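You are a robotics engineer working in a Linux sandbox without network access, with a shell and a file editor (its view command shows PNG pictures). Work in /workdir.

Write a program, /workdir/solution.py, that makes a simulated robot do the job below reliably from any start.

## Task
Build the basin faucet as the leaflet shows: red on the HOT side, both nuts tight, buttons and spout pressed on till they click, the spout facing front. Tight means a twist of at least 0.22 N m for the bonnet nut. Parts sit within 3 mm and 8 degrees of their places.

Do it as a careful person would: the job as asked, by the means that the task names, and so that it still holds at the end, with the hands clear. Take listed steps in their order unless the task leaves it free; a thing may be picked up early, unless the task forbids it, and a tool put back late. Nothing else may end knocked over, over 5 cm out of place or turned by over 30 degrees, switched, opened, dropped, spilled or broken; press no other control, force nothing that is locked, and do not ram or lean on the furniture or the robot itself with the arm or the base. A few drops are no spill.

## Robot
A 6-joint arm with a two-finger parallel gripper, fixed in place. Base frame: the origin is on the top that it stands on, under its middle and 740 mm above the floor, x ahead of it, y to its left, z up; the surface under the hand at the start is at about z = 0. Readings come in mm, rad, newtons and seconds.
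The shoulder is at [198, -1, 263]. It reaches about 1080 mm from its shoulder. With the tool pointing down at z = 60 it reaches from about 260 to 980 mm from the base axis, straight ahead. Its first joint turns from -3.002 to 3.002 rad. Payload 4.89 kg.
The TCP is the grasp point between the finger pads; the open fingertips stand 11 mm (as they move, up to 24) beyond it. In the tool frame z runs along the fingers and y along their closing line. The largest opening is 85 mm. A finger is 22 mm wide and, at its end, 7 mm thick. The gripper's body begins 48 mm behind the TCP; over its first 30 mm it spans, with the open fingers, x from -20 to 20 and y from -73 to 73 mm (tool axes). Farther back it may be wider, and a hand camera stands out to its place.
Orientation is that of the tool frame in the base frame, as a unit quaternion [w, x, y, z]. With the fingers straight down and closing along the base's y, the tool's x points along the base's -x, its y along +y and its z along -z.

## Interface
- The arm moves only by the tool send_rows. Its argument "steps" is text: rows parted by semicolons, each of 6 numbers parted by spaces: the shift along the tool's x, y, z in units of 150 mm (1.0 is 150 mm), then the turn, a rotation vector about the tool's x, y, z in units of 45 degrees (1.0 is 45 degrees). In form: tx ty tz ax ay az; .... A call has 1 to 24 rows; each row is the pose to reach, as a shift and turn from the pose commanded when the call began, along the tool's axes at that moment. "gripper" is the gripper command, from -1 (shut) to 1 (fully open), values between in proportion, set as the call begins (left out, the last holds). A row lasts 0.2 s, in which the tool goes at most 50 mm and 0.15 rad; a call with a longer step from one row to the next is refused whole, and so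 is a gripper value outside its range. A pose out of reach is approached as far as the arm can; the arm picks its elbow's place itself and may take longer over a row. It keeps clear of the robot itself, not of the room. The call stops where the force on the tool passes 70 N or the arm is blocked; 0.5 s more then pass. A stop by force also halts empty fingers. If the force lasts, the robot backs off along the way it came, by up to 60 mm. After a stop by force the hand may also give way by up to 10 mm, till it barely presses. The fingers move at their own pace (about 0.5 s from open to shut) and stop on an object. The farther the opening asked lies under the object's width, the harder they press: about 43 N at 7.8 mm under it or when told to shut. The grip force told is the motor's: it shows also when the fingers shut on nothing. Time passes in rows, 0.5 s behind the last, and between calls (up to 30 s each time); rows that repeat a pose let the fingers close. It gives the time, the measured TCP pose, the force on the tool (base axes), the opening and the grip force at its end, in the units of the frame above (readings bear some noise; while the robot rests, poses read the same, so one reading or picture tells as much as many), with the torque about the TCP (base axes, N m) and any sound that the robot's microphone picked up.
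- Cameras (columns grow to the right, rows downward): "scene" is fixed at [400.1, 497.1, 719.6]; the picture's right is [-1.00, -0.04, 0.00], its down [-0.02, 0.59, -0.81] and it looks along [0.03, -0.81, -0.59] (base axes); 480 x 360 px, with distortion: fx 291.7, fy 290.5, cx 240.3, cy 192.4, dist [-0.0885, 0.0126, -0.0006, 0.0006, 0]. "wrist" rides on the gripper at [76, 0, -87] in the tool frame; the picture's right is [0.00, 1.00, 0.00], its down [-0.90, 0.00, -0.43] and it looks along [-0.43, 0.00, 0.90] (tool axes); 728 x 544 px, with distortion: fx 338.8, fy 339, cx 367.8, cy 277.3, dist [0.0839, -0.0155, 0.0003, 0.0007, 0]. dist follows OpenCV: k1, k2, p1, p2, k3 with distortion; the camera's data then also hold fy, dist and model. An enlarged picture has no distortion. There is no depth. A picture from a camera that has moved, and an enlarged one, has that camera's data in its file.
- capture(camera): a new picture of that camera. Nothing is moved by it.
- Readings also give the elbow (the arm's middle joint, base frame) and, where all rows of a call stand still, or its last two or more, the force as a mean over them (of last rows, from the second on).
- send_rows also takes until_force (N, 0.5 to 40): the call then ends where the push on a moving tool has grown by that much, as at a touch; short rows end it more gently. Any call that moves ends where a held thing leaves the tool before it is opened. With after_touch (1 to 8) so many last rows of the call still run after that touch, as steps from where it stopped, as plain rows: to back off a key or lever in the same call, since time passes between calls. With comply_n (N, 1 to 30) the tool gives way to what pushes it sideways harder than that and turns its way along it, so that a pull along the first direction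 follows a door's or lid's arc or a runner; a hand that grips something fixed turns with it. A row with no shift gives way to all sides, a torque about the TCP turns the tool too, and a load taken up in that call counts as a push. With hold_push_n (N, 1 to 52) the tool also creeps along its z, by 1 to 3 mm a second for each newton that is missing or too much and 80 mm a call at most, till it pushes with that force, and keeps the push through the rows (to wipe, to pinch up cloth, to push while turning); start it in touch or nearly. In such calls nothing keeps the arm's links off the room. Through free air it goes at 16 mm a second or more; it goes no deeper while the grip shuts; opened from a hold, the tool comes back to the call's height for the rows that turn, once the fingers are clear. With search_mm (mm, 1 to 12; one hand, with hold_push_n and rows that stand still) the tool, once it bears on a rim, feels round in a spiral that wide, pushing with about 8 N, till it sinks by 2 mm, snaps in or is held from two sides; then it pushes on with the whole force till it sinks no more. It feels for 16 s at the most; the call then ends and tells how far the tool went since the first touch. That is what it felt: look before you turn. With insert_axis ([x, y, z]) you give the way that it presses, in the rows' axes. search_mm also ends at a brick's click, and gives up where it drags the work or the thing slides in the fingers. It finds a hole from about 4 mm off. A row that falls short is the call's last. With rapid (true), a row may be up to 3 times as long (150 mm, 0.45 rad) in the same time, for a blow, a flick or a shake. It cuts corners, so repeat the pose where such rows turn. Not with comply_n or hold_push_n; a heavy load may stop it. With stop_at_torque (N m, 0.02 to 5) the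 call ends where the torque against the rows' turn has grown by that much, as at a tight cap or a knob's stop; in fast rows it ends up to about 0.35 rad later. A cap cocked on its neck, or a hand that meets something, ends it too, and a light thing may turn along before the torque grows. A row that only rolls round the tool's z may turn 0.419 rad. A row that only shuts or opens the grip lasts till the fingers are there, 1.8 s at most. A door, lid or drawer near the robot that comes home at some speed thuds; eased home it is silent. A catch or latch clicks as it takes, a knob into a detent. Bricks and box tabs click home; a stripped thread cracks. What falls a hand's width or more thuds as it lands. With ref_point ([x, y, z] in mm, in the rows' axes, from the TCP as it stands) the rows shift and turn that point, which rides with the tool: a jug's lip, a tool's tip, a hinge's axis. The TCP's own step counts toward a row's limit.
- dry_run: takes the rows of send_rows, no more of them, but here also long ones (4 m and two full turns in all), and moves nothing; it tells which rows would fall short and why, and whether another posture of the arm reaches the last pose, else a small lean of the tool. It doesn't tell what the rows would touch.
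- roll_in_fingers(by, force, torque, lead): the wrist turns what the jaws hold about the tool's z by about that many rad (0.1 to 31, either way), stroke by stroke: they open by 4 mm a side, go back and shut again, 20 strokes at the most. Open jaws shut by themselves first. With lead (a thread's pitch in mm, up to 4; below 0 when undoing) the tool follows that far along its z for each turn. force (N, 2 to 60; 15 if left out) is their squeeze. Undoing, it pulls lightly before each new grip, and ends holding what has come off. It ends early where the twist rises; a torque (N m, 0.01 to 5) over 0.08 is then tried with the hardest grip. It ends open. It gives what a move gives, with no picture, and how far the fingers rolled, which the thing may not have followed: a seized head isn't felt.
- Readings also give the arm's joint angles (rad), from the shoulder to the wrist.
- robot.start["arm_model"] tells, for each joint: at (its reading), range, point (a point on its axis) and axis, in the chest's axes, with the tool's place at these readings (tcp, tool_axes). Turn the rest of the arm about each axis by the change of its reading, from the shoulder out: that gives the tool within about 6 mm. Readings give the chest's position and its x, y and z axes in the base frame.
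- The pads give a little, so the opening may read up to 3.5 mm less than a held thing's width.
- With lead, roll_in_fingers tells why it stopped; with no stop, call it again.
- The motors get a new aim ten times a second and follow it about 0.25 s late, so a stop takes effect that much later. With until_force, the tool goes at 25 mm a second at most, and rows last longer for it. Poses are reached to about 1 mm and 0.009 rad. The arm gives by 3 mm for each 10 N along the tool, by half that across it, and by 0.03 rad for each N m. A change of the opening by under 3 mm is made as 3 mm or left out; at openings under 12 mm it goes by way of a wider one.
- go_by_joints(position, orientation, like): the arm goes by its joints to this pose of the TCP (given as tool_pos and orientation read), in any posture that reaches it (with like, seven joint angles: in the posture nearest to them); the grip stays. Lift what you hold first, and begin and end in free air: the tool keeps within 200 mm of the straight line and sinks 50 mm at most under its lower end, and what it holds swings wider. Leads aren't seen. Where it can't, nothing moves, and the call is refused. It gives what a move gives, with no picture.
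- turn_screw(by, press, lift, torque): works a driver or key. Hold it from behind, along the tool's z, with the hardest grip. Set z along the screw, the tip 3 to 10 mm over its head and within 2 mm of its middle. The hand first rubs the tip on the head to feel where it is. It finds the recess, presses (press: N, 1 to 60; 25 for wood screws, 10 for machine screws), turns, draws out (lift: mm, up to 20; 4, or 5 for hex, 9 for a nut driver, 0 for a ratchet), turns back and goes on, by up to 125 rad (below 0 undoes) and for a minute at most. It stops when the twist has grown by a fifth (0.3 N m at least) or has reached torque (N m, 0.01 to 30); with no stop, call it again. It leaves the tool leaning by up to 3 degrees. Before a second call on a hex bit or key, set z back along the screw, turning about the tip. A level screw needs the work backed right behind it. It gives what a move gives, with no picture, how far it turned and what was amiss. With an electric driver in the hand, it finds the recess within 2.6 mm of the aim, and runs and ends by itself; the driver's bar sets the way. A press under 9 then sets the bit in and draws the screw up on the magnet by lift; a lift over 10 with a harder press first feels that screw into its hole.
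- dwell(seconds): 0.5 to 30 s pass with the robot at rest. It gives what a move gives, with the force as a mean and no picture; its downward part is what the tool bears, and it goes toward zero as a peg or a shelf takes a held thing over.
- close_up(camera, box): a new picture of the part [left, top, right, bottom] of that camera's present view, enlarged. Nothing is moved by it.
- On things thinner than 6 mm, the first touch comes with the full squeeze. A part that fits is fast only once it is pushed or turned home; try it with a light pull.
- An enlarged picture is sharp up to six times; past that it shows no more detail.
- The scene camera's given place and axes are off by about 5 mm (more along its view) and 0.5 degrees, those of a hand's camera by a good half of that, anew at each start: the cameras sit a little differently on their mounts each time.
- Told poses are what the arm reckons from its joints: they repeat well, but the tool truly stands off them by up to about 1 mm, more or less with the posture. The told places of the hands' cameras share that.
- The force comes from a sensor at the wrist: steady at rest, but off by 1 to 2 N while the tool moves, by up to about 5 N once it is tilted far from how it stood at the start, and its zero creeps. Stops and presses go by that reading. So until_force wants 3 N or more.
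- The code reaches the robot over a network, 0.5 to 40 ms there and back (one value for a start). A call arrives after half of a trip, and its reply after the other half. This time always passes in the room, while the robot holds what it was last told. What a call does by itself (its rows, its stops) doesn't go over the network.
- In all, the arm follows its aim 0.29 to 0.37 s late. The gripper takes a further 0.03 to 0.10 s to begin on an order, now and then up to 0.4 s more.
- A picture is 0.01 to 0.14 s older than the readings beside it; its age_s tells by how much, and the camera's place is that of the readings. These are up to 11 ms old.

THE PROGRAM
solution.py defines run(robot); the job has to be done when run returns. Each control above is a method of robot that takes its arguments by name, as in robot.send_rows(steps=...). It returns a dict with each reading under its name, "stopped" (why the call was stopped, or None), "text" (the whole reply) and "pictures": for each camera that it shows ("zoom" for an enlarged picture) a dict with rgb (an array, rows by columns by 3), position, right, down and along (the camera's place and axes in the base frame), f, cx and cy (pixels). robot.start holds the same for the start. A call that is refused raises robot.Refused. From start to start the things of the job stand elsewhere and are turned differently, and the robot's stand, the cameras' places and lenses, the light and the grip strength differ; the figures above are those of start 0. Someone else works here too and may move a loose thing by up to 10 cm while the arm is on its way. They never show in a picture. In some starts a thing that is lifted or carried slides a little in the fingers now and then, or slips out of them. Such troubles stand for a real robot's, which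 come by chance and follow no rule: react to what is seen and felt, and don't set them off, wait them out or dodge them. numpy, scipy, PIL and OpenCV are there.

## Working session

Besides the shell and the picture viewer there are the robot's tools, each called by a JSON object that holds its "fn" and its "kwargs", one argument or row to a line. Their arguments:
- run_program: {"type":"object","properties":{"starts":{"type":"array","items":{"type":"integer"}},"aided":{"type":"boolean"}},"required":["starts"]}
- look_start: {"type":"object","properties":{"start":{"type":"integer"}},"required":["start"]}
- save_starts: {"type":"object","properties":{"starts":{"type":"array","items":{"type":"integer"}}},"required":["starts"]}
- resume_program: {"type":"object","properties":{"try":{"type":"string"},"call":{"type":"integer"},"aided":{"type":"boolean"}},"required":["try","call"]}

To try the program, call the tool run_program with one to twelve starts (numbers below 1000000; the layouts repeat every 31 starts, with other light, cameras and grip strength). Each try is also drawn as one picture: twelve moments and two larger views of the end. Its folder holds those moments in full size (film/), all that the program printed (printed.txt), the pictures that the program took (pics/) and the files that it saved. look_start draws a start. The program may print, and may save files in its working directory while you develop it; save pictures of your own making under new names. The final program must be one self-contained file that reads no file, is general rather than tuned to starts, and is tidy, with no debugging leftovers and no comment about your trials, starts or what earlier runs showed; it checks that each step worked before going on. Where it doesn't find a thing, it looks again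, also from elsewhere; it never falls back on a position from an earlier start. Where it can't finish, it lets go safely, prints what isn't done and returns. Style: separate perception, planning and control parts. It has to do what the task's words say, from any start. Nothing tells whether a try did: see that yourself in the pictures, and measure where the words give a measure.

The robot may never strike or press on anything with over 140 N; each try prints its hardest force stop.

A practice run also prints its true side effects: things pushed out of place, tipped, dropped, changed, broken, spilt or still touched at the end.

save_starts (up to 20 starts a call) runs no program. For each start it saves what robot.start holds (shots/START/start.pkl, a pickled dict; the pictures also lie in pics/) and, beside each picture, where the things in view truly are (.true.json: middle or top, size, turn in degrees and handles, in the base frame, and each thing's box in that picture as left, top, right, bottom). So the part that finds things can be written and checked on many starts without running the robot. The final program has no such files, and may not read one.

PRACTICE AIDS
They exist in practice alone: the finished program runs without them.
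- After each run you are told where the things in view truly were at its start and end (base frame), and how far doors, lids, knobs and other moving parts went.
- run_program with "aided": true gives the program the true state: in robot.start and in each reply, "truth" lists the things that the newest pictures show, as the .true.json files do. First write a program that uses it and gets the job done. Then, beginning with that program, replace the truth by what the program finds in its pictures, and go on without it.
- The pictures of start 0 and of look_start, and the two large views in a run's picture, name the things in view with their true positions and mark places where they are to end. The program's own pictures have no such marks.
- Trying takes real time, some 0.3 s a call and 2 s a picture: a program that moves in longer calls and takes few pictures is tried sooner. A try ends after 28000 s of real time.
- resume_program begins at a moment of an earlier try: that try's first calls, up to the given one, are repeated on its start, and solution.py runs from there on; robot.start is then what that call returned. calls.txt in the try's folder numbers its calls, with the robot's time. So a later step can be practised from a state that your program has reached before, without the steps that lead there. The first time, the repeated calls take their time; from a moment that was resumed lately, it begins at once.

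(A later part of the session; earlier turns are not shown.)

```bash
cd /workdir && cat src/45_bench.py src/50_kinematics.py src/55_planning.py
```

```text
# =====================================================================================================================
# Perception: what stands where
# =====================================================================================================================

WOOD_BLOCK = ((-105, -50, 0), (105, 50, 28))
BODY_BLOCKS = (WOOD_BLOCK, ((-80, -27, 28), (80, 27, PLATE_TOP)), ((-126, -14, 0), (126, 14, 8)),
               ((-5, 13, PLATE_TOP), (5, 23, GUIDE_TOP)))
RACK_BLOCK = ((-105, -27.5, 0), (105, 27.5, RACK_TOP))
ROBOT_PLATE = ((-150, -217, 0), (153, 147, 94))
TABLE = np.array([(-640, -330, 0), (640, 455, 0)])  # in the body's frame; a wall rises from its back edge


def block_skin(block, spacing):
    """Points on the top and the sides of a block."""
    low, high = np.array(block, float)
    points = lattice(*(np.linspace(a, b, int((b - a) / spacing) + 2) for a, b in zip(low, high)))
    return points[(points[:, :2] == low[:2]).any(1) | (points == high).any(1)]


def leaflet_skin():
    face = on_leaflet(np.linspace(-LEAFLET_HALF, LEAFLET_HALF, 36), np.linspace(0, 1, 25))
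    back = face * [1, 1 - LEAFLET_DEPTH / LEAFLET_LEAN, 1] + LEAFLET_DEPTH * Y
    return np.vstack([face, back])


class Bench:
    """The large things, the loose parts and the parts that are built in."""

    def __init__(self, body):
        self.body, self.leaflet, self.rack = body, None, None
        self.loose, self.fitted = [], []

    def blocks(self):
        placed = [(self.body, block) for block in BODY_BLOCKS] + [(self.rack, RACK_BLOCK)]
        return [(pose, block) for pose, block in placed if pose is not None]

    def obstacles(self, without=None):
        """Points on everything that the hand must keep clear of, but for the table."""
        (left, _, _), (right, back, _) = TABLE
        clouds = [carry(pose, block_skin(block, 6)) for pose, block in self.blocks()]
        clouds += [carry(self.body, BODY.hull), block_skin(ROBOT_PLATE, 12),
                   carry(self.body, lattice(np.arange(left, right, 25), [back], np.arange(0, 700, 25)))]
        clouds += [part.hull for part in self.loose + self.fitted if part is not without]
        if self.leaflet is not None:
            clouds.append(carry(self.leaflet, leaflet_skin()))
        return np.vstack(clouds)

    def on_table(self, point):
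        local = carry(inverse(self.body), point)[:2]
        return bool((local > TABLE[0, :2]).all() and (local < TABLE[1, :2]).all())

    def blank_out(self, view):
        """Marks all that is neither table nor a small loose part as not showing the work."""
        for pose, block in self.blocks() + [(np.eye(4), ROBOT_PLATE)]:
            view.cover(carry(pose, block_skin(block, 30)), 1)
        for part in self.fitted + [part for part in self.loose if part.kind in RACKED]:
            view.speckle(part.hull, 4)
        view.speckle(carry(self.body, BODY.hull), 4)
        if self.leaflet is not None:
            view.cover(carry(self.leaflet, leaflet_skin()), 4)

    def update(self, view, middle, radius):
        """Takes in what a view shows of the small parts on the table round a place."""
        def inside(point):
            return (self.on_table(point) and np.linalg.norm((point - middle)[:2]) < radius
                    and angle_between(view.eye - point, Z) < 0.95)

        view = view.copy()
        self.blank_out(view)
        for part in self.loose:
            part.score *= 0.9
        self.loose = distinct([part for part in self.loose if not has_gone(view, part)] + parts_in(view, inside))

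    def update_rack(self, views, middle, radius):
        """Finds the rack, and the spout and the rod as far as they are still to be fitted."""
        rack = find_rack(views, middle, radius, self.body)
        if rack is not None:
            self.rack = rack
            wanted = [kind for kind in RACKED if all(part.kind != kind for part in self.fitted)]
            self.loose = [part for part in self.loose if part.kind not in RACKED]
            self.loose += [part_on_rack(views, kind, rack) for kind in wanted]

    def candidates(self, kind):
        return sorted((part for part in self.loose if part.kind == kind), key=lambda part: -part.score)

    def forget(self, part):
        self.loose = [other for other in self.loose if other is not part]


# =====================================================================================================================
# Planning: what the arm can reach
# =====================================================================================================================


class Kinematics:
    """Closed-form inverse kinematics of the arm in its elbow-up posture."""

    def __init__(self, start):
        model = start["arm_model"]
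        points = np.array(model["point"]) + start["chest position"]
        side = np.array(model["axis"][1])
        outward = -np.array(model["axis"][5])
        in_plane = points - np.outer(points @ side, side)
        self.shoulder = points[0]
        self.upper_arm = np.linalg.norm(in_plane[3] - in_plane[1])
        self.forearm = np.linalg.norm(in_plane[4] - in_plane[3])
        self.aside = (points[6] - points[0]) @ side
        self.wrist = (points[6] - points[5]) @ outward
        self.tool = np.linalg.norm(np.array(model["tcp"]) + start["chest position"] - points[5] - self.wrist * outward)
        self.most_roll = model["range"][6][1] - 0.08

    def _axes(self, position, z_axis):
        """The wrist's middle, the arm's heading, its sideways axis and the axis of its fifth joint."""
        middle = position - self.tool * z_axis
        out = middle - self.shoulder
        bearing = heading(out) - np.arcsin(min(1.0, self.aside / max(np.hypot(*out[:2]), 1.0)))
        side = level(bearing + np.pi / 2)
        return middle, level(bearing), side, unit(np.cross(z_axis, side))

    def roll(self, tool):
        """The last joint's angle at this pose."""
        fifth = self._axes(tool[:3, 3], tool[:3, 2])[3]
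        return float(np.arctan2(fifth @ tool[:3, 1], -fifth @ tool[:3, 0]))

    def pose(self, position, z_axis, roll):
        position, z_axis = np.asarray(position, float), unit(z_axis)
        return frame(-self._axes(position, z_axis)[3], z_axis, position) @ rigid(turn=roll * Z)

    def links(self, tool):
        """The elbow, the forearm's end and the wrist's two joints, and the span from the shoulder to the wrist."""
        middle, ahead, side, fifth = self._axes(tool[:3, 3], tool[:3, 2])
        joint = middle - self.wrist * fifth
        out, up = (joint - self.shoulder) @ ahead, joint[2] - self.shoulder[2]
        span = np.hypot(out, up)
        bend = np.arccos(np.clip((span ** 2 + self.upper_arm ** 2 - self.forearm ** 2) / (2 * span * self.upper_arm), -1, 1))
        lean = np.arctan2(out, up) - bend
        elbow = self.shoulder + self.upper_arm * (np.sin(lean) * ahead + np.cos(lean) * Z)
        return np.array([elbow, joint - self.aside * side, joint, middle]), span

    def spare(self, tool):
        """How far the arm could still fold up and how far it could still stretch."""
        points, span = self.links(tool)
        return min(span - 155, np.hypot(*(points[3] - self.shoulder)[:2]) - 222), self.upper_arm + self.forearm - 10 - span

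    def reaches(self, tool):
        side = self._axes(tool[:3, 3], tool[:3, 2])[2]
        return min(self.spare(tool)) > 0 and abs(side @ tool[:3, 2]) < 0.93 and abs(self.roll(tool)) < self.most_roll

    def within_reach(self, tool):
        """The nearest pose on the same bearing that the arm reaches."""
        out = unit((tool[:3, 3] - self.shoulder) * [1, 1, 0])
        for _ in range(100):
            fold, stretch = self.spare(tool)
            if min(fold, stretch) > 2:
                break
            tool = shifted(tool, (6 if fold < stretch else -6) * out)
        return self.pose(tool[:3, 3], tool[:3, 2], np.clip(self.roll(tool), 0.01 - self.most_roll, self.most_roll - 0.01))

    def sweep(self, start, end, step=40.0, turn=0.12):
        """Poses from start to end that go round the arm's own column and keep the last joint in its range."""
        first, last = ((pose[:3, 3] - self.shoulder) for pose in (start, end))
        swing = wrap(heading(last) - heading(first))
        rolls = self.roll(start), self.roll(end)
        fine = []
        for share in np.linspace(0, 1, 61):
            radius = (1 - share) * np.hypot(*first[:2]) + share * np.hypot(*last[:2])
            height = (1 - share) * first[2] + share * last[2]
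            fine.append(self.pose(self.shoulder + radius * level(heading(first) + share * swing) + height * Z,
                                  (1 - share) * start[:3, 2] + share * end[:3, 2], (1 - share) * rolls[0] + share * rolls[1]))
        return paced(fine, step, turn)


def paced(poses, step, turn):
    """Evenly spaced poses along a way, without its first one, each at most one step and one turn from the last."""
    strides = [max(np.linalg.norm(b[:3, 3] - a[:3, 3]) / step, np.linalg.norm(turn_of(inverse(a) @ b)) / turn, 1e-9)
               for a, b in zip(poses, poses[1:])]
    run = np.r_[0, np.cumsum(strides)]
    stops = np.interp(np.linspace(0, run[-1], int(np.ceil(run[-1])) + 1)[1:], run, np.arange(len(poses)))
    legs = np.minimum(stops.astype(int), len(poses) - 2)
    return [blend(poses[leg], poses[leg + 1], stop - leg) for leg, stop in zip(legs, stops)]


def pointing_down(position, facing):
    """The tool pose with the fingers straight down and the hand camera looking along this heading."""
    return frame(-level(facing), -Z, position)


# =====================================================================================================================
# Planning: keeping clear of things
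# =====================================================================================================================

FINGER_ROOM, HAND_ROOM, LINK_ROOM, LINK_RADIUS = 8.0, 20.0, 40.0, 62.0
TOO_CROWDED = 50.0


class Space:
    """Tells how near the hand, its load and the arm's last links come to the obstacles and the table."""

    def __init__(self, points, kinematics):
        self.points, self.kinematics = points, kinematics
        self.high, self.nearby = KDTree(points[points[:, 2] > 80]), {}

    def points_near(self, point):
        cell = tuple((point / 40).round() * 40)
        if cell not in self.nearby:
            self.nearby[cell] = self.points[np.linalg.norm(self.points - cell, axis=1) < 230]
        return self.nearby[cell]

    def room(self, tool, opening, load=None):
        """For each piece, its distance from the nearest thing as a share of the distance that it should keep."""
        boxes = hand_boxes(opening)
        wanted = np.where(np.arange(len(boxes)) < FINGER_BOXES, FINGER_ROOM, HAND_ROOM)
        if load is not None:
            boxes, wanted = np.concatenate([boxes, [[load.hull.min(0), load.hull.max(0)]]]), np.r_[wanted, FINGER_ROOM]
        x, y, z = carry(inverse(tool), self.points_near(carry(tool, -30 * Z))).T.copy()
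        apart = []
        for (low, high), far in zip(boxes, 1.5 * wanted):
            near = np.flatnonzero((z > low[2] - far) & (z < high[2] + far) & (y > low[1] - far) & (y < high[1] + far))
            outside = np.array([np.maximum(a - along[near], along[near] - b) for along, a, b in zip((x, y, z), low, high)])
            apart.append((np.linalg.norm(np.maximum(outside, 0), axis=0) + np.minimum(outside.max(0), 0)).min(initial=far)
                         if len(near) else far)
        lowest = tool[2, 3] + (boxes * tool[2, :3]).min(1).sum(1)
        links = self.kinematics.links(tool)[0]
        along = np.linspace(links, [*links[1:], carry(tool, -170 * Z)], 6).reshape(-1, 3)
        arm = min(self.high.query(along, distance_upper_bound=130)[0].min(), along[:, 2].min()) - LINK_RADIUS
        return np.r_[np.minimum(apart, lowest) / wanted, arm / LINK_ROOM]

    def crowding(self, tools, opening):
        """A cost that is nil in the open and TOO_CROWDED or more where the hand touches or the arm can't reach."""
        if not all(self.kinematics.reaches(tool) for tool in tools):
            return np.inf
        room = np.min([self.room(tool, opening) for tool in tools], 0)
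        return float((np.clip(1 - room, 0, None) ** 2).sum() + TOO_CROWDED * (room.min() < 0.1))

    def hidden(self, part, eye):
        """The share of a part that other things hide from the eye."""
        points = part.hull[::max(1, len(part.hull) // 40)]
        others = self.points[np.linalg.norm(np.cross(self.points - eye, unit(part.middle - eye)), axis=1) < part.shape.radius + 5]
        along = (others - eye) @ unit(points - eye).T
        aside = ((others - eye) ** 2).sum(1)[:, None] - along ** 2
        return float(((aside < 3.5 ** 2) & (along > 0) & (along < np.linalg.norm(points - eye, axis=1) - 8)).any(0).mean())

    def route(self, start, end, opening, load=None):
        """Poses from start to end: up, across at the lowest height that keeps well clear, and down."""
        kinematics, options = self.kinematics, []
        if gap(start, end) < 12 and np.linalg.norm(turn_of(inverse(start) @ end)) < 0.12:
            return paced([start, end], 35, 0.12)
        for height in max(start[2, 3], end[2, 3]) + np.arange(0, 351, 25):
            first, last = (kinematics.within_reach(shifted(pose, (height - pose[2, 3]) * Z)) for pose in (start, end))
            across = [first] + kinematics.sweep(first, last, 20, 0.15)
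            room = min(self.room(tool, opening, load).min() for tool in across)
            options.append((room - height / 1e3, [start] + across + [end]))
            if room > 1.2:
                break
        start, *across, end = max(options, key=lambda option: option[0])[1]
        legs = [start, across[0]], across, [across[-1], end]
        return [pose for leg in legs for pose in paced(leg, 40 if load is None else 30, 0.13)]


# =====================================================================================================================
# Planning: where the parts belong and how they are taken and set down
# =====================================================================================================================

ANY_SPIN = tuple(np.radians(np.arange(0, 360, 15)))
QUARTERS = tuple(np.radians([0, 90, 180, 270]))
TILTS = np.radians([0, 12, 24, 36, 45, 54, 72, 90, 108, 126, 135, 144, 162, 180])
TILT_COST = 8.0
STEEP = 0.55  # the least downward share of the tool's axis
UPSIDE_DOWN = rigid(turn=np.pi * Y)


@dataclass(frozen=True)
class Seat:
    """A part's place in the body's frame, the turns that it may have there, the height that it is lowered from, how
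    far above its place the fingers let go of it, and how far its play lets it lean."""
    name: str
    kind: str
    at: tuple
    spins: tuple = ANY_SPIN
    hover: float = 127.0
    rest: float = 0.0
    play: float = 0.0

    def poses(self, body, rise=0.0):
        return [body @ rigid(self.at + rise * Z, spin * Z) for spin in self.spins]

    def stances(self, body):
        """The ways in which the part may stand there."""
        pose = self.poses(body)[0]
        return [pose] + [pose @ rigid(turn=self.play * level(way)) for way in ANY_SPIN[::2] if self.play]


def on_both_sides(kind, height, **details):
    return [Seat(f"{kind.format(colour)} on the {side} side", kind.format(colour), (BOSS_X[colour], 0, height), **details)
            for colour, side in (("red", "HOT"), ("blue", "COLD"))]


LEAFLET_STEPS = (
    *on_both_sides("{} cartridge", 38, hover=82),
    *on_both_sides("nut", 57, rest=THREAD_LENGTH),
    *on_both_sides("cover", 50),
    *on_both_sides("handle", 84, spins=QUARTERS),
    *on_both_sides("{} button", 102, rest=1.5),
    Seat("spout seal", "seal", (*SPIGOT_AT, 50), rest=5),
    Seat("spout", "spout", (*SPIGOT_AT, 59), spins=(-np.pi / 2,)),
    Seat("lift rod", "rod", (*GUIDE_AT, 28), play=0.07),
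)


@dataclass(frozen=True)
class Band:
    """Where the pads can take a part: the spot between them, the width there, and how far the tips reach past it."""
    spot: tuple
    width: float
    depth: float
    spins: tuple = ANY_SPIN
    drawback: float = 0.0


CARTRIDGE_BANDS = (Band((0, 0, 38), 17, 7), Band((0, 0, 62), 8, 9, drawback=3), Band((0, 0, 15), 18, 6, drawback=3))
BANDS = {
    "red cartridge": CARTRIDGE_BANDS,
    "blue cartridge": CARTRIDGE_BANDS,
    "nut": (Band((0, 0, 7), 36, 5),),
    "cover": (Band((0, 0, 13), 45, 9),),
    "handle": (Band((0, 0, 9.5), 37, 6.5, tuple(np.add(QUARTERS, np.pi / 4))),
               Band((0, 0, 9.5), 57, 6.5, QUARTERS, 3)),
    "red button": (Band((0, 0, 7), 18, 4),),
    "blue button": (Band((0, 0, 7), 18, 4),),
    "seal": (Band((0, 0, 5), 25, 2.8),),
    "spout": (Band((3, 0, 100), 16, 6.5, (0.0,)), Band((3, 0, 100), 16, 6.5, (np.pi,), 2),
              Band((0, 0, 80), 16, 6, (np.pi / 2, -np.pi / 2), 4)),
    "rod": (Band((0, 0, 109), 13, 14),),
}


@dataclass
class Grasp:
    """A part as it sits in the tool's frame, its width there, whether it can be fitted from this grasp, and the
    opening with which the hand comes for it."""
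    load: Part
    width: float
    cost: float
    can_fit: bool
    opening: float = MOST_OPENING

    def tool_for(self, pose):
        return pose @ inverse(self.load.pose)


@dataclass
class Placing:
    """Where a held part is to go, and the opening that lets go of it there."""
    pose: np.ndarray
    cost: float
    opening: float
    on_seat: bool = True


def width_between_pads(load, tip):
    x, y, z = load.hull.T
    return 2 * np.abs(y[(np.abs(x) < 11) & (z < tip) & (z > tip - 37)]).max(initial=0)


def grasps_of(part, tilt):
    """The grasps that lean so far from the part's axis, with level fingertips that stay above the ground."""
    ground = part.hull[:, 2].min()
    for band in BANDS[part.kind]:
        tip = fingertip(band.width)
        for spin, lean, aside in product(band.spins, {tilt, -tilt}, (0, 6, -6) if tilt else (0,)):
            pose = rigid(band.spot, spin * Z) @ rigid(turn=lean * Y) @ UPSIDE_DOWN
            rise_x, rise_y, rise_z, height = (part.pose @ pose)[2]
            if rise_z < -STEEP and abs(rise_y) < 0.2:
                spare = height - ground - 1.8 + aside * rise_x - 11 * abs(rise_x) - (band.width / 2 + 7) * abs(rise_y)
                depth = min(band.depth, spare / -rise_z)
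                load = Part(part.kind, inverse(pose @ rigid((aside, 0, depth - tip))))
                if depth > 1 and abs(width_between_pads(load, tip) - band.width) < 2.5:
                    cost = band.drawback + TILT_COST * tilt + 2 * (1 - depth / band.depth) + abs(aside) / 12
                    yield Grasp(load, band.width, cost, part.kind in RACKED or tilt == band.drawback == 0)


def standoff(tool, part, room=25.0):
    """The tool drawn back along its axis till the fingertips are so far clear of the part."""
    return tool @ rigid((0, 0, min(0.0, carry(inverse(tool), part.hull)[:, 2].min() - fingertip(10) - room)))


class Planner:
    """Chooses grasps and places among the things on the bench."""

    def __init__(self, bench, kinematics, tool, without=None):
        self.bench, self.kinematics, self.roll = bench, kinematics, kinematics.roll(tool)
        self.space = Space(bench.obstacles(without), kinematics)

    def awkwardness(self, tool, opening):
        return self.space.crowding([tool], opening) + 0.1 * abs(self.kinematics.roll(tool) - self.roll)

    def access(self, tool, part, width):
        """The cost of bringing the open hand round a part or away from it, and the best opening for that."""
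        outer = standoff(tool, part)
        way = [blend(tool, outer, share) for share in (0, 0.33, 0.67, 1)]
        own = Space(part.hull, self.kinematics)
        cost, opening = min(((self.space.crowding(way, width + 2 * margin) + 2 * (1 - margin / 9) ** 2, width + 2 * margin)
                             for margin in (9, 6, 4, 2.5)
                             if all(own.room(pose, width + 2 * margin).min() > 0.1 for pose in way)), default=(np.inf, 0))
        if cost < TOO_CROWDED:
            above = [self.kinematics.within_reach(shifted(pose, height * Z))
                     for pose in (tool, outer) for height in (30, 60, 100, 150)]
            cost += self.space.crowding(above, opening)
        return cost, opening

    def best_of(self, grasp, targets):
        tools = [(grasp.tool_for(target), target) for target in targets]
        options = [(self.awkwardness(tool, grasp.width), tool, target) for tool, target in tools if tool[2, 2] < -STEEP]
        placings = []
        for cost, tool, target in sorted(options, key=lambda option: option[0])[:6]:
            if cost < TOO_CROWDED:
                more, opening = self.access(tool, Part(grasp.load.kind, target), grasp.width)
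                placings.append(Placing(target, cost + more, opening))
        return min((placing for placing in placings if placing.cost < TOO_CROWDED), key=by_cost, default=None)

    def free_spot(self, near):
        spots = carry(self.bench.body, lattice(np.arange(-400, 401, 40), np.arange(-240, 161, 40), [0]))
        free = np.minimum(cdist(spots[:, :2], self.space.points[::3, :2]).min(1), 130)
        out = np.linalg.norm((spots - self.kinematics.shoulder)[:, :2], axis=1)
        return spots[np.argmax(4 * free - np.linalg.norm(spots - near, axis=1) - 5 * np.maximum(np.abs(out - 540) - 110, 0))]

    def on_table(self, grasp, near):
        """Where a held part can be set down to be taken anew, as nearly upright as the grasp allows."""
        spot, load = self.free_spot(near), grasp.load
        tips = carry(inverse(load.pose), np.vstack([box_corners(box) for box in hand_boxes(grasp.width)[:2]]))
        closing = unit(load.pose[1, :3] * [1, 1, 0])
        for leans in [(0,), (np.pi / 2, -np.pi / 2), (np.pi,)][load.kind in RACKED:]:
            targets = []
            for lean in leans:
                pose = rigid(turn=lean * closing)
                lift = max(-carry(pose, load.shape.hull)[:, 2].min(), 1.8 - carry(pose, tips)[:, 2].min())
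                targets += [rigid(spot + lift * Z, spin * Z) @ pose for spin in ANY_SPIN]
            placing = self.best_of(grasp, targets)
            if placing is not None:
                return replace(placing, cost=placing.cost + 10 + 10 * leans[0], on_seat=False)
        return None

    def placing(self, grasp, seat, near):
        return grasp.can_fit and self.best_of(grasp, seat.poses(self.bench.body, seat.rest)) or self.on_table(grasp, near)

    def viewpoints(self, part, clearance):
        """Poses from which the hand camera sees a part from different sides, with the tool so high over its top."""
        point, height = part.middle, part.hull[:, 2].max() + clearance - part.middle[2]
        wanted = [self.kinematics.pose(point + height * Z, -Z, roll) for roll in (self.roll, *np.arange(-2.8, 2.81, 0.4))]
        options = []
        for tool in map(self.kinematics.within_reach, wanted):
            eye = carry(tool, CAMERA_AT)
            aslant = angle_between(point - eye, carry(tool, 70 * Z) - eye)
            options.append((self.awkwardness(tool, 60) + 5 * self.space.hidden(part, eye) + 5 * max(0, aslant - 0.4), tool))
        chosen = []
        for cost, tool in sorted(options, key=lambda option: option[0]):
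            if not chosen or cost < TOO_CROWDED and all(angle_between(tool[:3, 0], other[:3, 0]) > 0.9 for other in chosen):
                chosen.append(tool)
        return chosen

    def upright_at(self, position, opening):
        """The handiest pose that points straight down at a place."""
        tools = [self.kinematics.pose(position, -Z, roll) for roll in (self.roll, *np.arange(-2.8, 2.81, 0.2))]
        return min(tools, key=lambda tool: self.awkwardness(tool, opening))

    def ways_to_take(self, part, tilt):
        options = [replace(grasp, cost=grasp.cost + self.awkwardness(grasp.tool_for(part.pose), grasp.width + 8))
                   for grasp in grasps_of(part, tilt)]
        usable = []
        for grasp in sorted((grasp for grasp in options if grasp.cost < 2 * TOO_CROWDED), key=by_cost)[:10]:
            tool = grasp.tool_for(part.pose)
            cost, opening = self.access(tool, part, grasp.width)
            cost += 3 * self.space.hidden(part, carry(standoff(tool, part), CAMERA_AT))
            if cost < TOO_CROWDED:
                usable.append(replace(grasp, cost=grasp.cost + cost, opening=opening))
        return sorted(usable, key=by_cost)

    def grasps(self, part, seat):
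        """The grasps by which a part can be brought to its seat, or else to the table; the best first."""
        plans = []
        for tilt in TILTS:
            if any(plan.cost < TILT_COST * tilt + 5 for plan in plans):
                break
            for grasp in self.ways_to_take(part, tilt)[:3]:
                placing = self.placing(grasp, seat, part.middle)
                if placing is not None:
                    plans.append(replace(grasp, cost=grasp.cost + placing.cost))
        return sorted(plans, key=by_cost)

    def wrench_arc(self, position, opening):
        """The last joint's angles between which the hand can swing freely while pointing down at a place."""
        rolls = np.arange(-2.8, 2.81, 0.1)
        costs = np.array([self.space.crowding([self.kinematics.pose(position, -Z, roll)], opening) for roll in rolls])
        arcs = [(costs[first:first + length + 1].max() - 0.25 * length, rolls[first], rolls[first + length])
                for length in range(5, 26) for first in range(len(rolls) - length)]
        return min(arcs)[1:]


def by_cost(option):
    return option.cost
```

```bash
cd /workdir && cat src/70_arm.py src/90_run.py
```

```text
# =====================================================================================================================
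# Control: the arm, the gripper and the hand camera
# =====================================================================================================================

AIM_STEP, AIM_TURN = 1.0, 0.009
USUAL_TABLE_COLOUR = np.array([-0.13, -0.26, 4.9])


class Arm:
    """Moves the tool and keeps the latest readings. Rows count from the commanded pose, which the arm follows in
    steps of a millimetre and half a degree, so that pose is tracked beside the measured one."""

    def __init__(self, robot):
        self.robot = robot
        self.kinematics = Kinematics(robot.start)
        self.offset, self.sounds = np.zeros(3), []
        self.note(robot.start)
        self.aim = self.pose

    def note(self, reply):
        w, x, y, z = reply["orientation"]
        self.pose = rigid(reply["tool_pos"] + self.offset, Rotation.from_quat([x, y, z, w]).as_rotvec())
        self.opening, self.stopped = reply["width"], reply["stopped"]
        self.force, self.moment = np.array(reply["wrist_force"]), np.array(reply["moment"])
        self.listen(reply)

    def listen(self, reply):
        self.sounds += [line for line in reply["text"].splitlines() if line.startswith("heard")]

    def heard(self, *words):
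        return any(word in sound for word in words for sound in self.sounds)

    def adopt_offset(self, offset):
        self.offset, self.pose, self.aim = offset, shifted(self.pose, offset), shifted(self.aim, offset)

    def as_text(self, poses):
        rows, turn = [], np.zeros(3)
        for step in (inverse(self.aim) @ pose for pose in poses):
            turn = min((turn_of(step) + laps * 2 * np.pi * unit(turn_of(step)) for laps in (0, -1, 1)),
                       key=lambda option: np.linalg.norm(option - turn))
            rows.append(" ".join(f"{value:.6f}" for value in (*step[:3, 3] / 150, *turn / (np.pi / 4))))
        return "; ".join(rows)

    def rows(self, poses, opening=None, **options):
        """One call through these poses."""
        if opening is not None:
            options["gripper"] = float(np.clip(2 * opening / MOST_OPENING - 1, -1, 1))
        reply = self.robot.send_rows(steps=self.as_text(poses), **options)
        self.note(reply)
        if "on the row's line" in reply["text"]:
            self.aim = min(paced([self.aim, *poses], 0.2, 0.002), key=lambda pose: separation(pose, self.pose))
        elif self.stopped or "hold_push_n" in options:
            self.aim = self.pose
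        else:
            self.aim = poses[-1]
        if np.linalg.norm(self.force) < 4:
            self.stopped = self.stopped or ("fell short" if separation(self.aim, self.pose) > 8 else None)
            self.correct_aim()

    def correct_aim(self):
        shift, turn = self.pose[:3, 3] - self.aim[:3, 3], turn_of(self.pose @ inverse(self.aim))
        shift, turn = (off - np.clip(off, -most, most) for off, most in ((shift, 0.7 * AIM_STEP), (turn, 0.7 * AIM_TURN)))
        self.aim = rigid(self.aim[:3, 3] + shift, turn) @ shifted(self.aim, -self.aim[:3, 3])

    def follow(self, poses, opening=None, **options):
        """Goes through the poses and comes to rest; tells whether nothing stopped it."""
        poses = [*poses, poses[-1]]
        for first in range(0, len(poses), 24):
            self.rows(poses[first:first + 24], opening, **options)
            if self.stopped:
                return False
        return True

    def line(self, end, step=35.0, **options):
        return self.follow(paced([self.aim, end], step, 0.12), **options)

    def shift(self, by, step=35.0, **options):
        return self.line(shifted(self.aim, by), step, **options)

    def roll(self, by, step=0.35, **options):
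        angles = np.linspace(0, by, 1 + max(1, int(np.ceil(abs(by) / step))))[1:]
        return self.follow([self.aim @ rigid(turn=angle * Z) for angle in angles], **options)

    def grip(self, opening):
        self.rows([self.aim], opening)
        return self.opening

    def pinch(self, opening):
        """Closes on something soft to about this opening, which the fingers only hit from near by."""
        asked = opening
        for _ in range(4):
            self.grip(opening + 6)
            miss = self.grip(asked) - opening
            if abs(miss) < 0.7:
                break
            asked -= 0.7 * np.clip(miss, -1.5, 1.5)
        return self.opening

    def can_follow(self, poses):
        chosen = np.unique(np.linspace(0, len(poses) - 1, 24).round().astype(int))
        return not self.robot.dry_run(steps=self.as_text([poses[index] for index in chosen])).get("would fall short")


class Camera:
    """Takes pictures with the hand camera, corrected for the way it truly sits on its mount."""

    def __init__(self, robot, arm):
        self.robot, self.arm, self.mount = robot, arm, np.eye(4)
        self.scene, self.lens = (View.of(robot.start["pictures"][name]) for name in ("scene", "wrist"))
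        self.scene.learn_table_colour(USUAL_TABLE_COLOUR)
        self.table_colour = self.scene.table_colour
        self.on_tool = inverse(arm.pose) @ self.lens.pose

    def _view(self, reply, name):
        self.arm.listen(reply)
        view = View.of(reply["pictures"][name])
        view.pose = view.pose @ self.mount
        view.learn_table_colour(self.table_colour)
        return view

    def wide(self):
        view = self._view(self.robot.capture(camera="wrist"), "wrist")
        self.table_colour = view.table_colour
        self.mask_fingers(view, 2)
        return view

    def zoom(self, point, radius):
        """A close view of so many mm round a point."""
        lens = replace(self.lens, pose=self.arm.pose @ self.on_tool)
        size = np.array(lens.rgb.shape[1::-1])
        half = np.minimum(max(1.1 * radius * lens.scale_at(point), 45) * size / size[1], size / 2)
        middle = np.clip(lens.project(point), half, size - half)
        box = [float(edge) for edge in (*(middle - half), *(middle + half))]
        view = self._view(self.robot.close_up(camera="wrist", box=box), "zoom")
        self.mask_fingers(view, 0.5)
        return view

    def mask_fingers(self, view, margin):
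        for box in hand_boxes(round(self.arm.opening))[:FINGER_BOXES]:
            view.cover(carry(self.arm.pose, box_corners(box)), margin)


# =====================================================================================================================
# The job
# =====================================================================================================================


def run(robot):
    worker, to_do = Worker(robot), list(LEAFLET_STEPS)
    try:
        worker.find_bench()
        worker.survey()
        while to_do:
            worker.build_in(to_do[0])
            to_do.pop(0)
    except (Setback, robot.Refused) as trouble:
        print(f"Giving up: {trouble}.")
    try:
        worker.let_go()
    except (Setback, robot.Refused) as trouble:
        print(f"The hand couldn't be taken clear: {trouble}.")
    print("Not done: " + ", ".join(seat.name for seat in to_do) + "." if to_do else "The faucet is built.")
```

```bash
cd /workdir && cat src/80_skills.py
```

```text
# =====================================================================================================================
# Control: looking, taking and fitting
# =====================================================================================================================

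HIGH = 360.0  # above everything on the bench
CALIBRATION_POSES = ((0, HIGH, 0.0), (0, 230, 0.0), (0, 230, 2.1), (0, 230, -2.1), (90, 300, -1.0))  # x, z, roll
SURVEY_SPOTS = ((250, -170), (-250, -170), (-250, 130), (250, 130))
SEARCH_SPOTS = ((0, 120), (-300, 280), (-430, 30), (-300, -100), (0, -80), (300, -100), (430, 30), (300, 280))
SEAL_GRIP = 23.0
TIGHT_TWIST, LEAST_TWIST = 0.28, 0.24  # N m
ATTEMPTS = 7
MOST_PRESS = 50.0
MOST_RISE = 2.8
CLICKS, SNAP_FITS = ("snap", "click"), ("red button", "blue button", "spout")


class Setback(Exception):
    """A step didn't go as planned."""


class Worker:
    """The robot at its bench, with what it knows and what it holds."""

    def __init__(self, robot):
        self.arm = Arm(robot)
        self.camera = Camera(robot, self.arm)
        self.kinematics = self.arm.kinematics
        self.bench, self.grasp = None, None
        self.failed_grasps, self.been_to_seat = 0, False

    def planner(self, without=None):
        return Planner(self.bench, self.kinematics, self.arm.aim, without)

    def move(self, poses, opening=None):
        if not self.arm.follow(poses, opening):
            raise Setback(f"the arm stopped on its way ({self.arm.stopped})")

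    def route_to(self, tool, opening=None):
        return self.planner().space.route(self.arm.aim, tool, max(round(self.arm.opening), opening or 0),
                                          self.grasp and self.grasp.load)

    def travel(self, tool, opening=None):
        self.move(self.route_to(tool, opening), opening)

    def go_straight(self, tool, step=30.0):
        self.move(paced([self.arm.aim, tool], step, 0.12))

    # ----- Looking -----------------------------------------------------------------------------------------------

    def find_bench(self):
        """Finds the faucet's body and calibrates the hand camera on it."""
        arm, kinematics = self.arm, self.kinematics
        guesses = [pose[:3, 3] for pose in body_guesses([self.camera.scene])]
        start = heading(arm.pose[:3, 3] - kinematics.shoulder)
        ring = [kinematics.shoulder + 550 * level(start + swing) for swing in np.arange(0.4, 2.5, 0.5)]
        self.go_straight(shifted(arm.aim, (HIGH - arm.aim[2, 3]) * Z))
        for place in guesses + ring:
            over = pointing_down((*place[:2], HIGH), heading(place - kinematics.shoulder))
            self.move(kinematics.sweep(arm.aim, kinematics.within_reach(over)), MOST_OPENING)
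            body = find_body(self.camera.wide(), place)
            if body is not None and self.calibrate(body):
                return
        raise Setback("the faucet's body wasn't found")

    def calibrate(self, body):
        tools, views = [], []
        for x, z, roll in CALIBRATION_POSES:
            tool = self.kinematics.within_reach(self.kinematics.pose(carry(body, (x, 0, z)), -Z, roll))
            self.move(self.kinematics.sweep(self.arm.aim, tool))
            tools.append(self.arm.pose)
            views.append(self.camera.zoom(carry(body, 60 * Z), 90))
        self.go_straight(shifted(self.arm.aim, (HIGH - self.arm.aim[2, 3]) * Z))
        error, mount, body = adjust_camera(views, body)
        if error > 0.35:
            return False
        self.camera.mount, self.bench = mount, Bench(body)
        self.arm.adopt_offset(reading_offset(tools, views))
        return True

    def look_down(self, spot, facing, height=HIGH):
        """A wide view from above a spot, which like the heading is given in the body's frame."""
        tool = self.bench.body @ pointing_down((*spot, height), facing)
        self.travel(self.kinematics.within_reach(tool), MOST_OPENING)
        return self.camera.wide()

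    def survey(self):
        """Maps the bench."""
        bench, views = self.bench, []
        side = np.sign(carry(inverse(bench.body), self.arm.pose[:3, 3])[0]) or 1
        for facing in (np.pi / 2, np.pi / 4, 3 * np.pi / 4):
            views += [self.look_down((side * x, y), facing) for x, y in SURVEY_SPOTS]
            bench.leaflet = find_leaflet(views, bench.body)
            bench.update_rack(views, bench.body[:3, 3], 560)
            if bench.leaflet is not None and bench.rack is not None:
                break
        for view in views:
            bench.update(view, view.eye, 520)

    def search(self, kind, near):
        """Looks for a part round a place, and then all over the bench."""
        bench = self.bench
        for tool in self.planner().viewpoints(Part("nut", rigid(near * [1, 1, 0])), 260)[:2]:
            self.travel(tool, MOST_OPENING)
            bench.update(self.camera.wide(), near, 330)
            if bench.candidates(kind):
                return
        for facing, (x, y) in product((np.pi / 2, -np.pi / 2), SEARCH_SPOTS):
            view = self.look_down((x, y - 40 * np.sin(facing)), facing, 320)
            if kind in RACKED:
                bench.update_rack([view], view.eye, 350)
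            bench.update(view, view.eye, 450)
            if bench.candidates(kind):
                return
        raise Setback(f"no {kind} was found")

    def close_view(self, part):
        return self.camera.zoom(part.middle, part.shape.radius + 12)

    def sight(self, expected):
        """Goes over a loose part and measures it; None if it isn't there."""
        bench, kind = self.bench, expected.kind
        first, *others = self.planner(expected).viewpoints(expected, 75 if kind in RACKED else 125)[:3]
        self.travel(first, 60)
        wide = self.camera.wide()
        if kind in RACKED:
            bench.update_rack([wide], expected.middle, 300)
        bench.update(wide, expected.middle, 220)
        part = min(bench.candidates(kind), key=lambda other: gap(other.pose, expected.pose), default=None)
        if part is None or gap(part.pose, expected.pose) > 50:
            return None
        views = [self.close_view(part)]
        seen = pinpoint(views[0], part)
        if kind in RACKED or part.lean > 0.1 or seen.score < 0.7:
            for tool in others:
                self.travel(tool)
                views.append(self.close_view(part))
            seen = fit_freely(views, part)
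        if seen.score < 0.25:
            bench.forget(part)
            return None
        part.pose = seen.pose
        return part

    def find(self, kind):
        near = self.arm.pose[:3, 3]
        for _ in range(6):
            if not self.bench.candidates(kind):
                self.search(kind, near)
            expected = self.bench.candidates(kind)[0]
            part, near = self.sight(expected), expected.middle
            if part is not None:
                return part
        raise Setback(f"no {kind} was seen clearly")

    def inspect(self, seat, most_rise=8):
        """The part that stands on a seat or up to so far above it, if there is one; looks from up to four sides."""
        stances = seat.stances(self.bench.body)
        expected, seen = Part(seat.kind, shifted(stances[0], most_rise / 2 * Z)), []
        planner = self.planner()
        tools = planner.viewpoints(expected, 60)[:3]
        if gap(self.arm.pose, stances[0]) < 30 and planner.space.hidden(expected, carry(self.arm.pose, CAMERA_AT)) < 0.4:
            tools.insert(0, None)
        for tool in tools:
            if tool is not None:
                self.travel(tool, 60)
            view = self.camera.zoom(expected.middle, expected.shape.radius + most_rise / 2 + 8)
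            seen.append(part_on_axis(view, seat.kind, stances, most_rise))
            if seen[-1].score > 0.45:
                break
        part = max(seen, key=lambda part: part.score)
        return part if part.score > 0.3 else None

    # ----- Taking and carrying -----------------------------------------------------------------------------------

    def take(self, part, seat):
        """Grips a part and lifts it. Each failure brings another grasp to the fore."""
        arm, grasps = self.arm, self.planner(part).grasps(part, seat)
        first = self.failed_grasps % max(1, len(grasps))
        self.failed_grasps += 1
        for grasp in grasps[first:] + grasps[:first]:
            tool = grasp.tool_for(part.pose)
            way = self.route_to(standoff(tool, part), grasp.opening)
            if arm.can_follow([*way, tool]):
                break
        else:
            part.score /= 2
            raise Setback(f"there is no room to take the {part.kind}")
        self.move(way, grasp.opening)
        seen = pinpoint(self.close_view(part), part)
        if seen.score < 0.25 or gap(seen.pose, part.pose) > 4:
            raise Setback(f"the {part.kind} is no longer where it was")
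        tool = grasp.tool_for(seen.pose)
        outer = standoff(tool, seen)
        self.go_straight(outer)
        if not arm.line(tool, 5, until_force=6) and separation(arm.pose, tool) > 2.5:
            self.go_straight(outer)
            raise Setback(f"the fingers met something on their way to the {part.kind}")
        width = arm.pinch(SEAL_GRIP) if part.kind == "seal" else arm.grip(0)
        if abs(width + 0.5 - grasp.width) > 3.5:
            arm.grip(grasp.opening)
            self.go_straight(outer)
            raise Setback(f"the fingers closed to {width:.0f} mm and missed the {part.kind}")
        self.bench.forget(part)
        self.grasp, self.failed_grasps = replace(grasp, load=Part(part.kind, inverse(arm.pose) @ seen.pose)), 0
        self.measure_load(settling=True)
        self.go_straight(shifted(arm.aim, 32 * (seen.pose[:3, 2] if seen.lean < 0.2 else Z)), 12)

    def held(self):
        return Part(self.grasp.load.kind, self.arm.pose @ self.grasp.load.pose)

    def measure_load(self, settling=False):
        """Looks at the held part and notes how it sits in the hand; returns how far that has changed."""
        expected, tool, before = self.held(), self.arm.pose, self.grasp.load
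        view = self.close_view(expected)
        seen = fit_in_hand(view, expected, tool)
        moved = np.linalg.norm(seen.middle - expected.middle)
        if seen.score < 0.45 or not settling and (moved > 0.7 or seen.score < 0.8 * before.score):
            slipped = fit_slipped(view, expected, tool)
            seen = slipped if slipped.score > seen.score + 0.08 else seen
        if seen.score < 0.2:
            raise Setback(f"the {seen.kind} doesn't sit in the hand as it should")
        self.grasp.load = Part(seen.kind, inverse(tool) @ seen.pose, seen.score)
        return separation(before.pose, self.grasp.load.pose)

    def bring(self, seat):
        """Carries the held part to over its seat, or over a free spot if it has to be taken anew."""
        near = self.held().middle
        for _ in range(3):
            placing = self.planner().placing(self.grasp, seat, near)
            if placing is None:
                raise Setback(f"there is no room to set the {seat.kind} down")
            hover = shifted(placing.pose, (seat.hover - placing.pose[2, 3] if placing.on_seat else 20) * Z)
            self.been_to_seat |= placing.on_seat
            self.travel(self.grasp.tool_for(hover))
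            if self.measure_load() < 8:
                break
        self.go_straight(self.grasp.tool_for(hover))
        rest = np.round(hover[:3, 3] - self.held().pose[:3, 3]) * [1, 1, 0]
        if rest.any():
            self.go_straight(shifted(self.arm.aim, rest))
        return placing

    # ----- Fitting -----------------------------------------------------------------------------------------------

    def height_over(self, pose):
        return self.held().pose[2, 3] - pose[2, 3]

    def lower(self, pose, push, beyond=3.5):
        """Lowers the held part to a pose and a little beyond, or till it bears with this force."""
        self.arm.shift(-(self.height_over(pose) + beyond) * Z, 4, until_force=push)

    def insert(self, seat, pose):
        """Lowers the held part onto its seat, feeling for the way in where it catches."""
        arm, slack = self.arm, 5 if seat.kind == "spout" else 2.5
        if seat.kind == "seal":
            return self.lower(pose, 5, 0)
        self.lower(pose, 5)
        for reach in (0, 2, 3, 4):
            if self.height_over(pose) < slack or arm.heard(*CLICKS):
                return
            if reach:
                arm.rows([arm.aim] * 3, hold_push_n=12, search_mm=reach, insert_axis=[float(v) for v in -arm.aim[2, :3]])
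            self.lower(pose, 12 if reach else 7)
        if self.height_over(pose) > slack:
            raise Setback(f"the {seat.kind} stuck {self.height_over(pose):.0f} mm above its seat")

    def press(self, travel):
        """Pushes down, harder each time, till something clicks."""
        deepest = self.arm.aim[2, 3] - travel
        for push in (12, 20, 30, 40):
            if not self.arm.heard(*CLICKS):
                self.arm.shift((deepest - 0.4 * push - self.arm.aim[2, 3]) * Z, 2.5, until_force=push)
        if not self.arm.heard(*CLICKS):
            self.arm.rows([self.arm.aim] * 15, hold_push_n=MOST_PRESS)

    def release(self, opening):
        part, self.grasp = self.held(), None
        self.arm.grip(opening)
        self.go_straight(standoff(self.arm.aim, part))
        return part

    def press_button(self, button):
        """Presses a button home with the tips of the shut fingers."""
        top = carry(button.pose, (button.shape.hull[:, 2].max() + fingertip(0) + 5) * Z)
        tool = self.planner(button).upright_at(top, 0)
        self.travel(shifted(tool, 15 * Z), 0)
        self.go_straight(tool)
        self.press(10)
        self.go_straight(shifted(tool, 25 * Z))

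    def push_seal_down(self, seat):
        """Runs the fingertips down both sides of the spigot."""
        top = carry(self.bench.body, seat.at + (SHAPES["seal"].hull[:, 2].max() + fingertip(19)) * Z)
        tool = self.planner().upright_at(top, 19)
        self.travel(shifted(tool, 35 * Z), 19)
        self.arm.line(tool, 3, until_force=8)
        self.go_straight(shifted(tool, 45 * Z), 10)

    def tighten(self, nut):
        """Runs a nut down its thread stroke by stroke and pulls it tight."""
        arm, (band,) = self.arm, BANDS["nut"]
        position, opening = carry(nut.pose, (band.spot[2] - band.depth + fingertip(band.width)) * Z), band.width + 11
        first, last = self.planner(nut).wrench_arc(position, opening)
        tool, turned, twist = self.kinematics.pose(position, -Z, first), 0.0, 0.0
        whole_way = 2 * np.pi * THREAD_LENGTH / THREAD_PITCH
        self.travel(shifted(tool, 45 * Z), opening)
        arm.line(tool, 5, until_force=6)
        while twist < LEAST_TWIST and turned < 2 * whole_way:
            arm.roll(first - self.kinematics.roll(arm.aim))
            self.go_straight(shifted(tool, -THREAD_LENGTH * min(1, turned / whole_way) * Z))
            if abs(arm.grip(band.width - 3) + 0.5 - band.width) > 2:
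                arm.grip(opening)
                break
            ran_freely = arm.roll(last - first - 0.15, stop_at_torque=0.15)
            if not ran_freely or turned > whole_way:
                twist = self.pull_tight(last + 0.1)
            turned += max(0.5, self.kinematics.roll(arm.aim) - first)
            arm.grip(opening)
        self.go_straight(shifted(arm.aim, 60 * Z))
        if twist < LEAST_TWIST:
            raise Setback("the nut didn't come tight")

    def pull_tight(self, last_roll):
        """Turns the nut in small steps with a firm grip and returns the twist that it bore in the last two."""
        arm, twists = self.arm, [0.0, 0.0]
        arm.grip(0)
        while min(twists[-2:]) < TIGHT_TWIST and self.kinematics.roll(arm.aim) < last_roll:
            arm.roll(0.018 if twists[-1] > 0.12 else 0.036)
            twists.append(arm.moment[2])
            if len(twists) > 9 and max(twists[-3:]) < max(twists[:-3]) + 0.02:
                break
        return min(twists[-2:])

    def put_on(self, seat, part):
        """Takes a part to its seat, by way of the table if it has to be gripped anew."""
        for _ in range(5):
            if self.grasp is None:
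                self.take(part or self.find(seat.kind), seat)
            placing, part = self.bring(seat), None
            if placing.on_seat:
                break
            self.lower(placing.pose, 4)
            self.bench.loose.append(self.release(placing.opening))
        else:
            raise Setback(f"the {seat.kind} couldn't be taken in a way to fit it")
        self.insert(seat, placing.pose)
        if seat.kind == "spout":
            self.press(22)
        self.release(placing.opening)

    def make_fast(self, seat):
        """Sees to it that the part on a seat is home, tight or clicked in."""
        part = self.inspect(seat)
        if seat.kind == "seal" and (part is None or self.rise(part, seat) > MOST_RISE):
            self.push_seal_down(seat)
            part = self.inspect(seat)
        if part is None or self.rise(part, seat) > seat.rest + MOST_RISE:
            raise Setback(f"the {seat.kind} isn't down on its seat")
        if seat.kind == "nut":
            self.tighten(part)
            part = self.inspect(seat)
        elif "button" in seat.kind and not self.arm.heard(*CLICKS):
            self.press_button(part)
            part = self.inspect(seat)
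        if part is None or self.rise(part, seat) > MOST_RISE:
            raise Setback(f"the {seat.kind} isn't home")
        if seat.kind in SNAP_FITS and not self.arm.heard(*CLICKS):
            raise Setback(f"the {seat.kind} didn't click")

    def rise(self, part, seat):
        return carry(inverse(self.bench.body), part.pose[:3, 3])[2] - seat.at[2]

    def build_in(self, seat):
        """Does one step of the leaflet. After a setback it goes on from what it then finds."""
        self.arm.sounds.clear()
        self.failed_grasps, self.been_to_seat = 0, False
        for _ in range(ATTEMPTS):
            try:
                there = self.inspect(seat, 30) if self.been_to_seat and self.grasp is None else None
                if there is None or self.rise(there, seat) > seat.rest + MOST_RISE and seat.kind != "seal":
                    self.put_on(seat, there)
                self.make_fast(seat)
                self.bench.fitted.append(Part(seat.kind, seat.poses(self.bench.body)[0]))
                return
            except Setback as setback:
                print(f"{seat.name}: {setback}")
                self.recover()
        raise Setback(f"the {seat.name} failed {ATTEMPTS} times")

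    def recover(self):
        """Gets the hand clear after a setback, and finds out whether it still holds its part."""
        arm = self.arm
        arm.shift(40 * Z, 10)
        if self.grasp is not None and (abs(arm.opening + 0.5 - self.grasp.width) > 3.5 or not self.sees_load()):
            self.grasp = None

    def sees_load(self):
        try:
            self.measure_load()
        except Setback:
            return False
        return True

    def let_go(self):
        """Sets down what the hand still holds and takes the hand clear of the work."""
        if self.grasp is not None:
            placing = self.planner().on_table(self.grasp, self.held().middle)
            if placing is not None:
                self.travel(self.grasp.tool_for(shifted(placing.pose, 20 * Z)))
                self.lower(placing.pose, 4)
                self.release(placing.opening)
        self.arm.line(self.kinematics.within_reach(shifted(self.arm.aim, (HIGH - self.arm.aim[2, 3]) * Z)))
```

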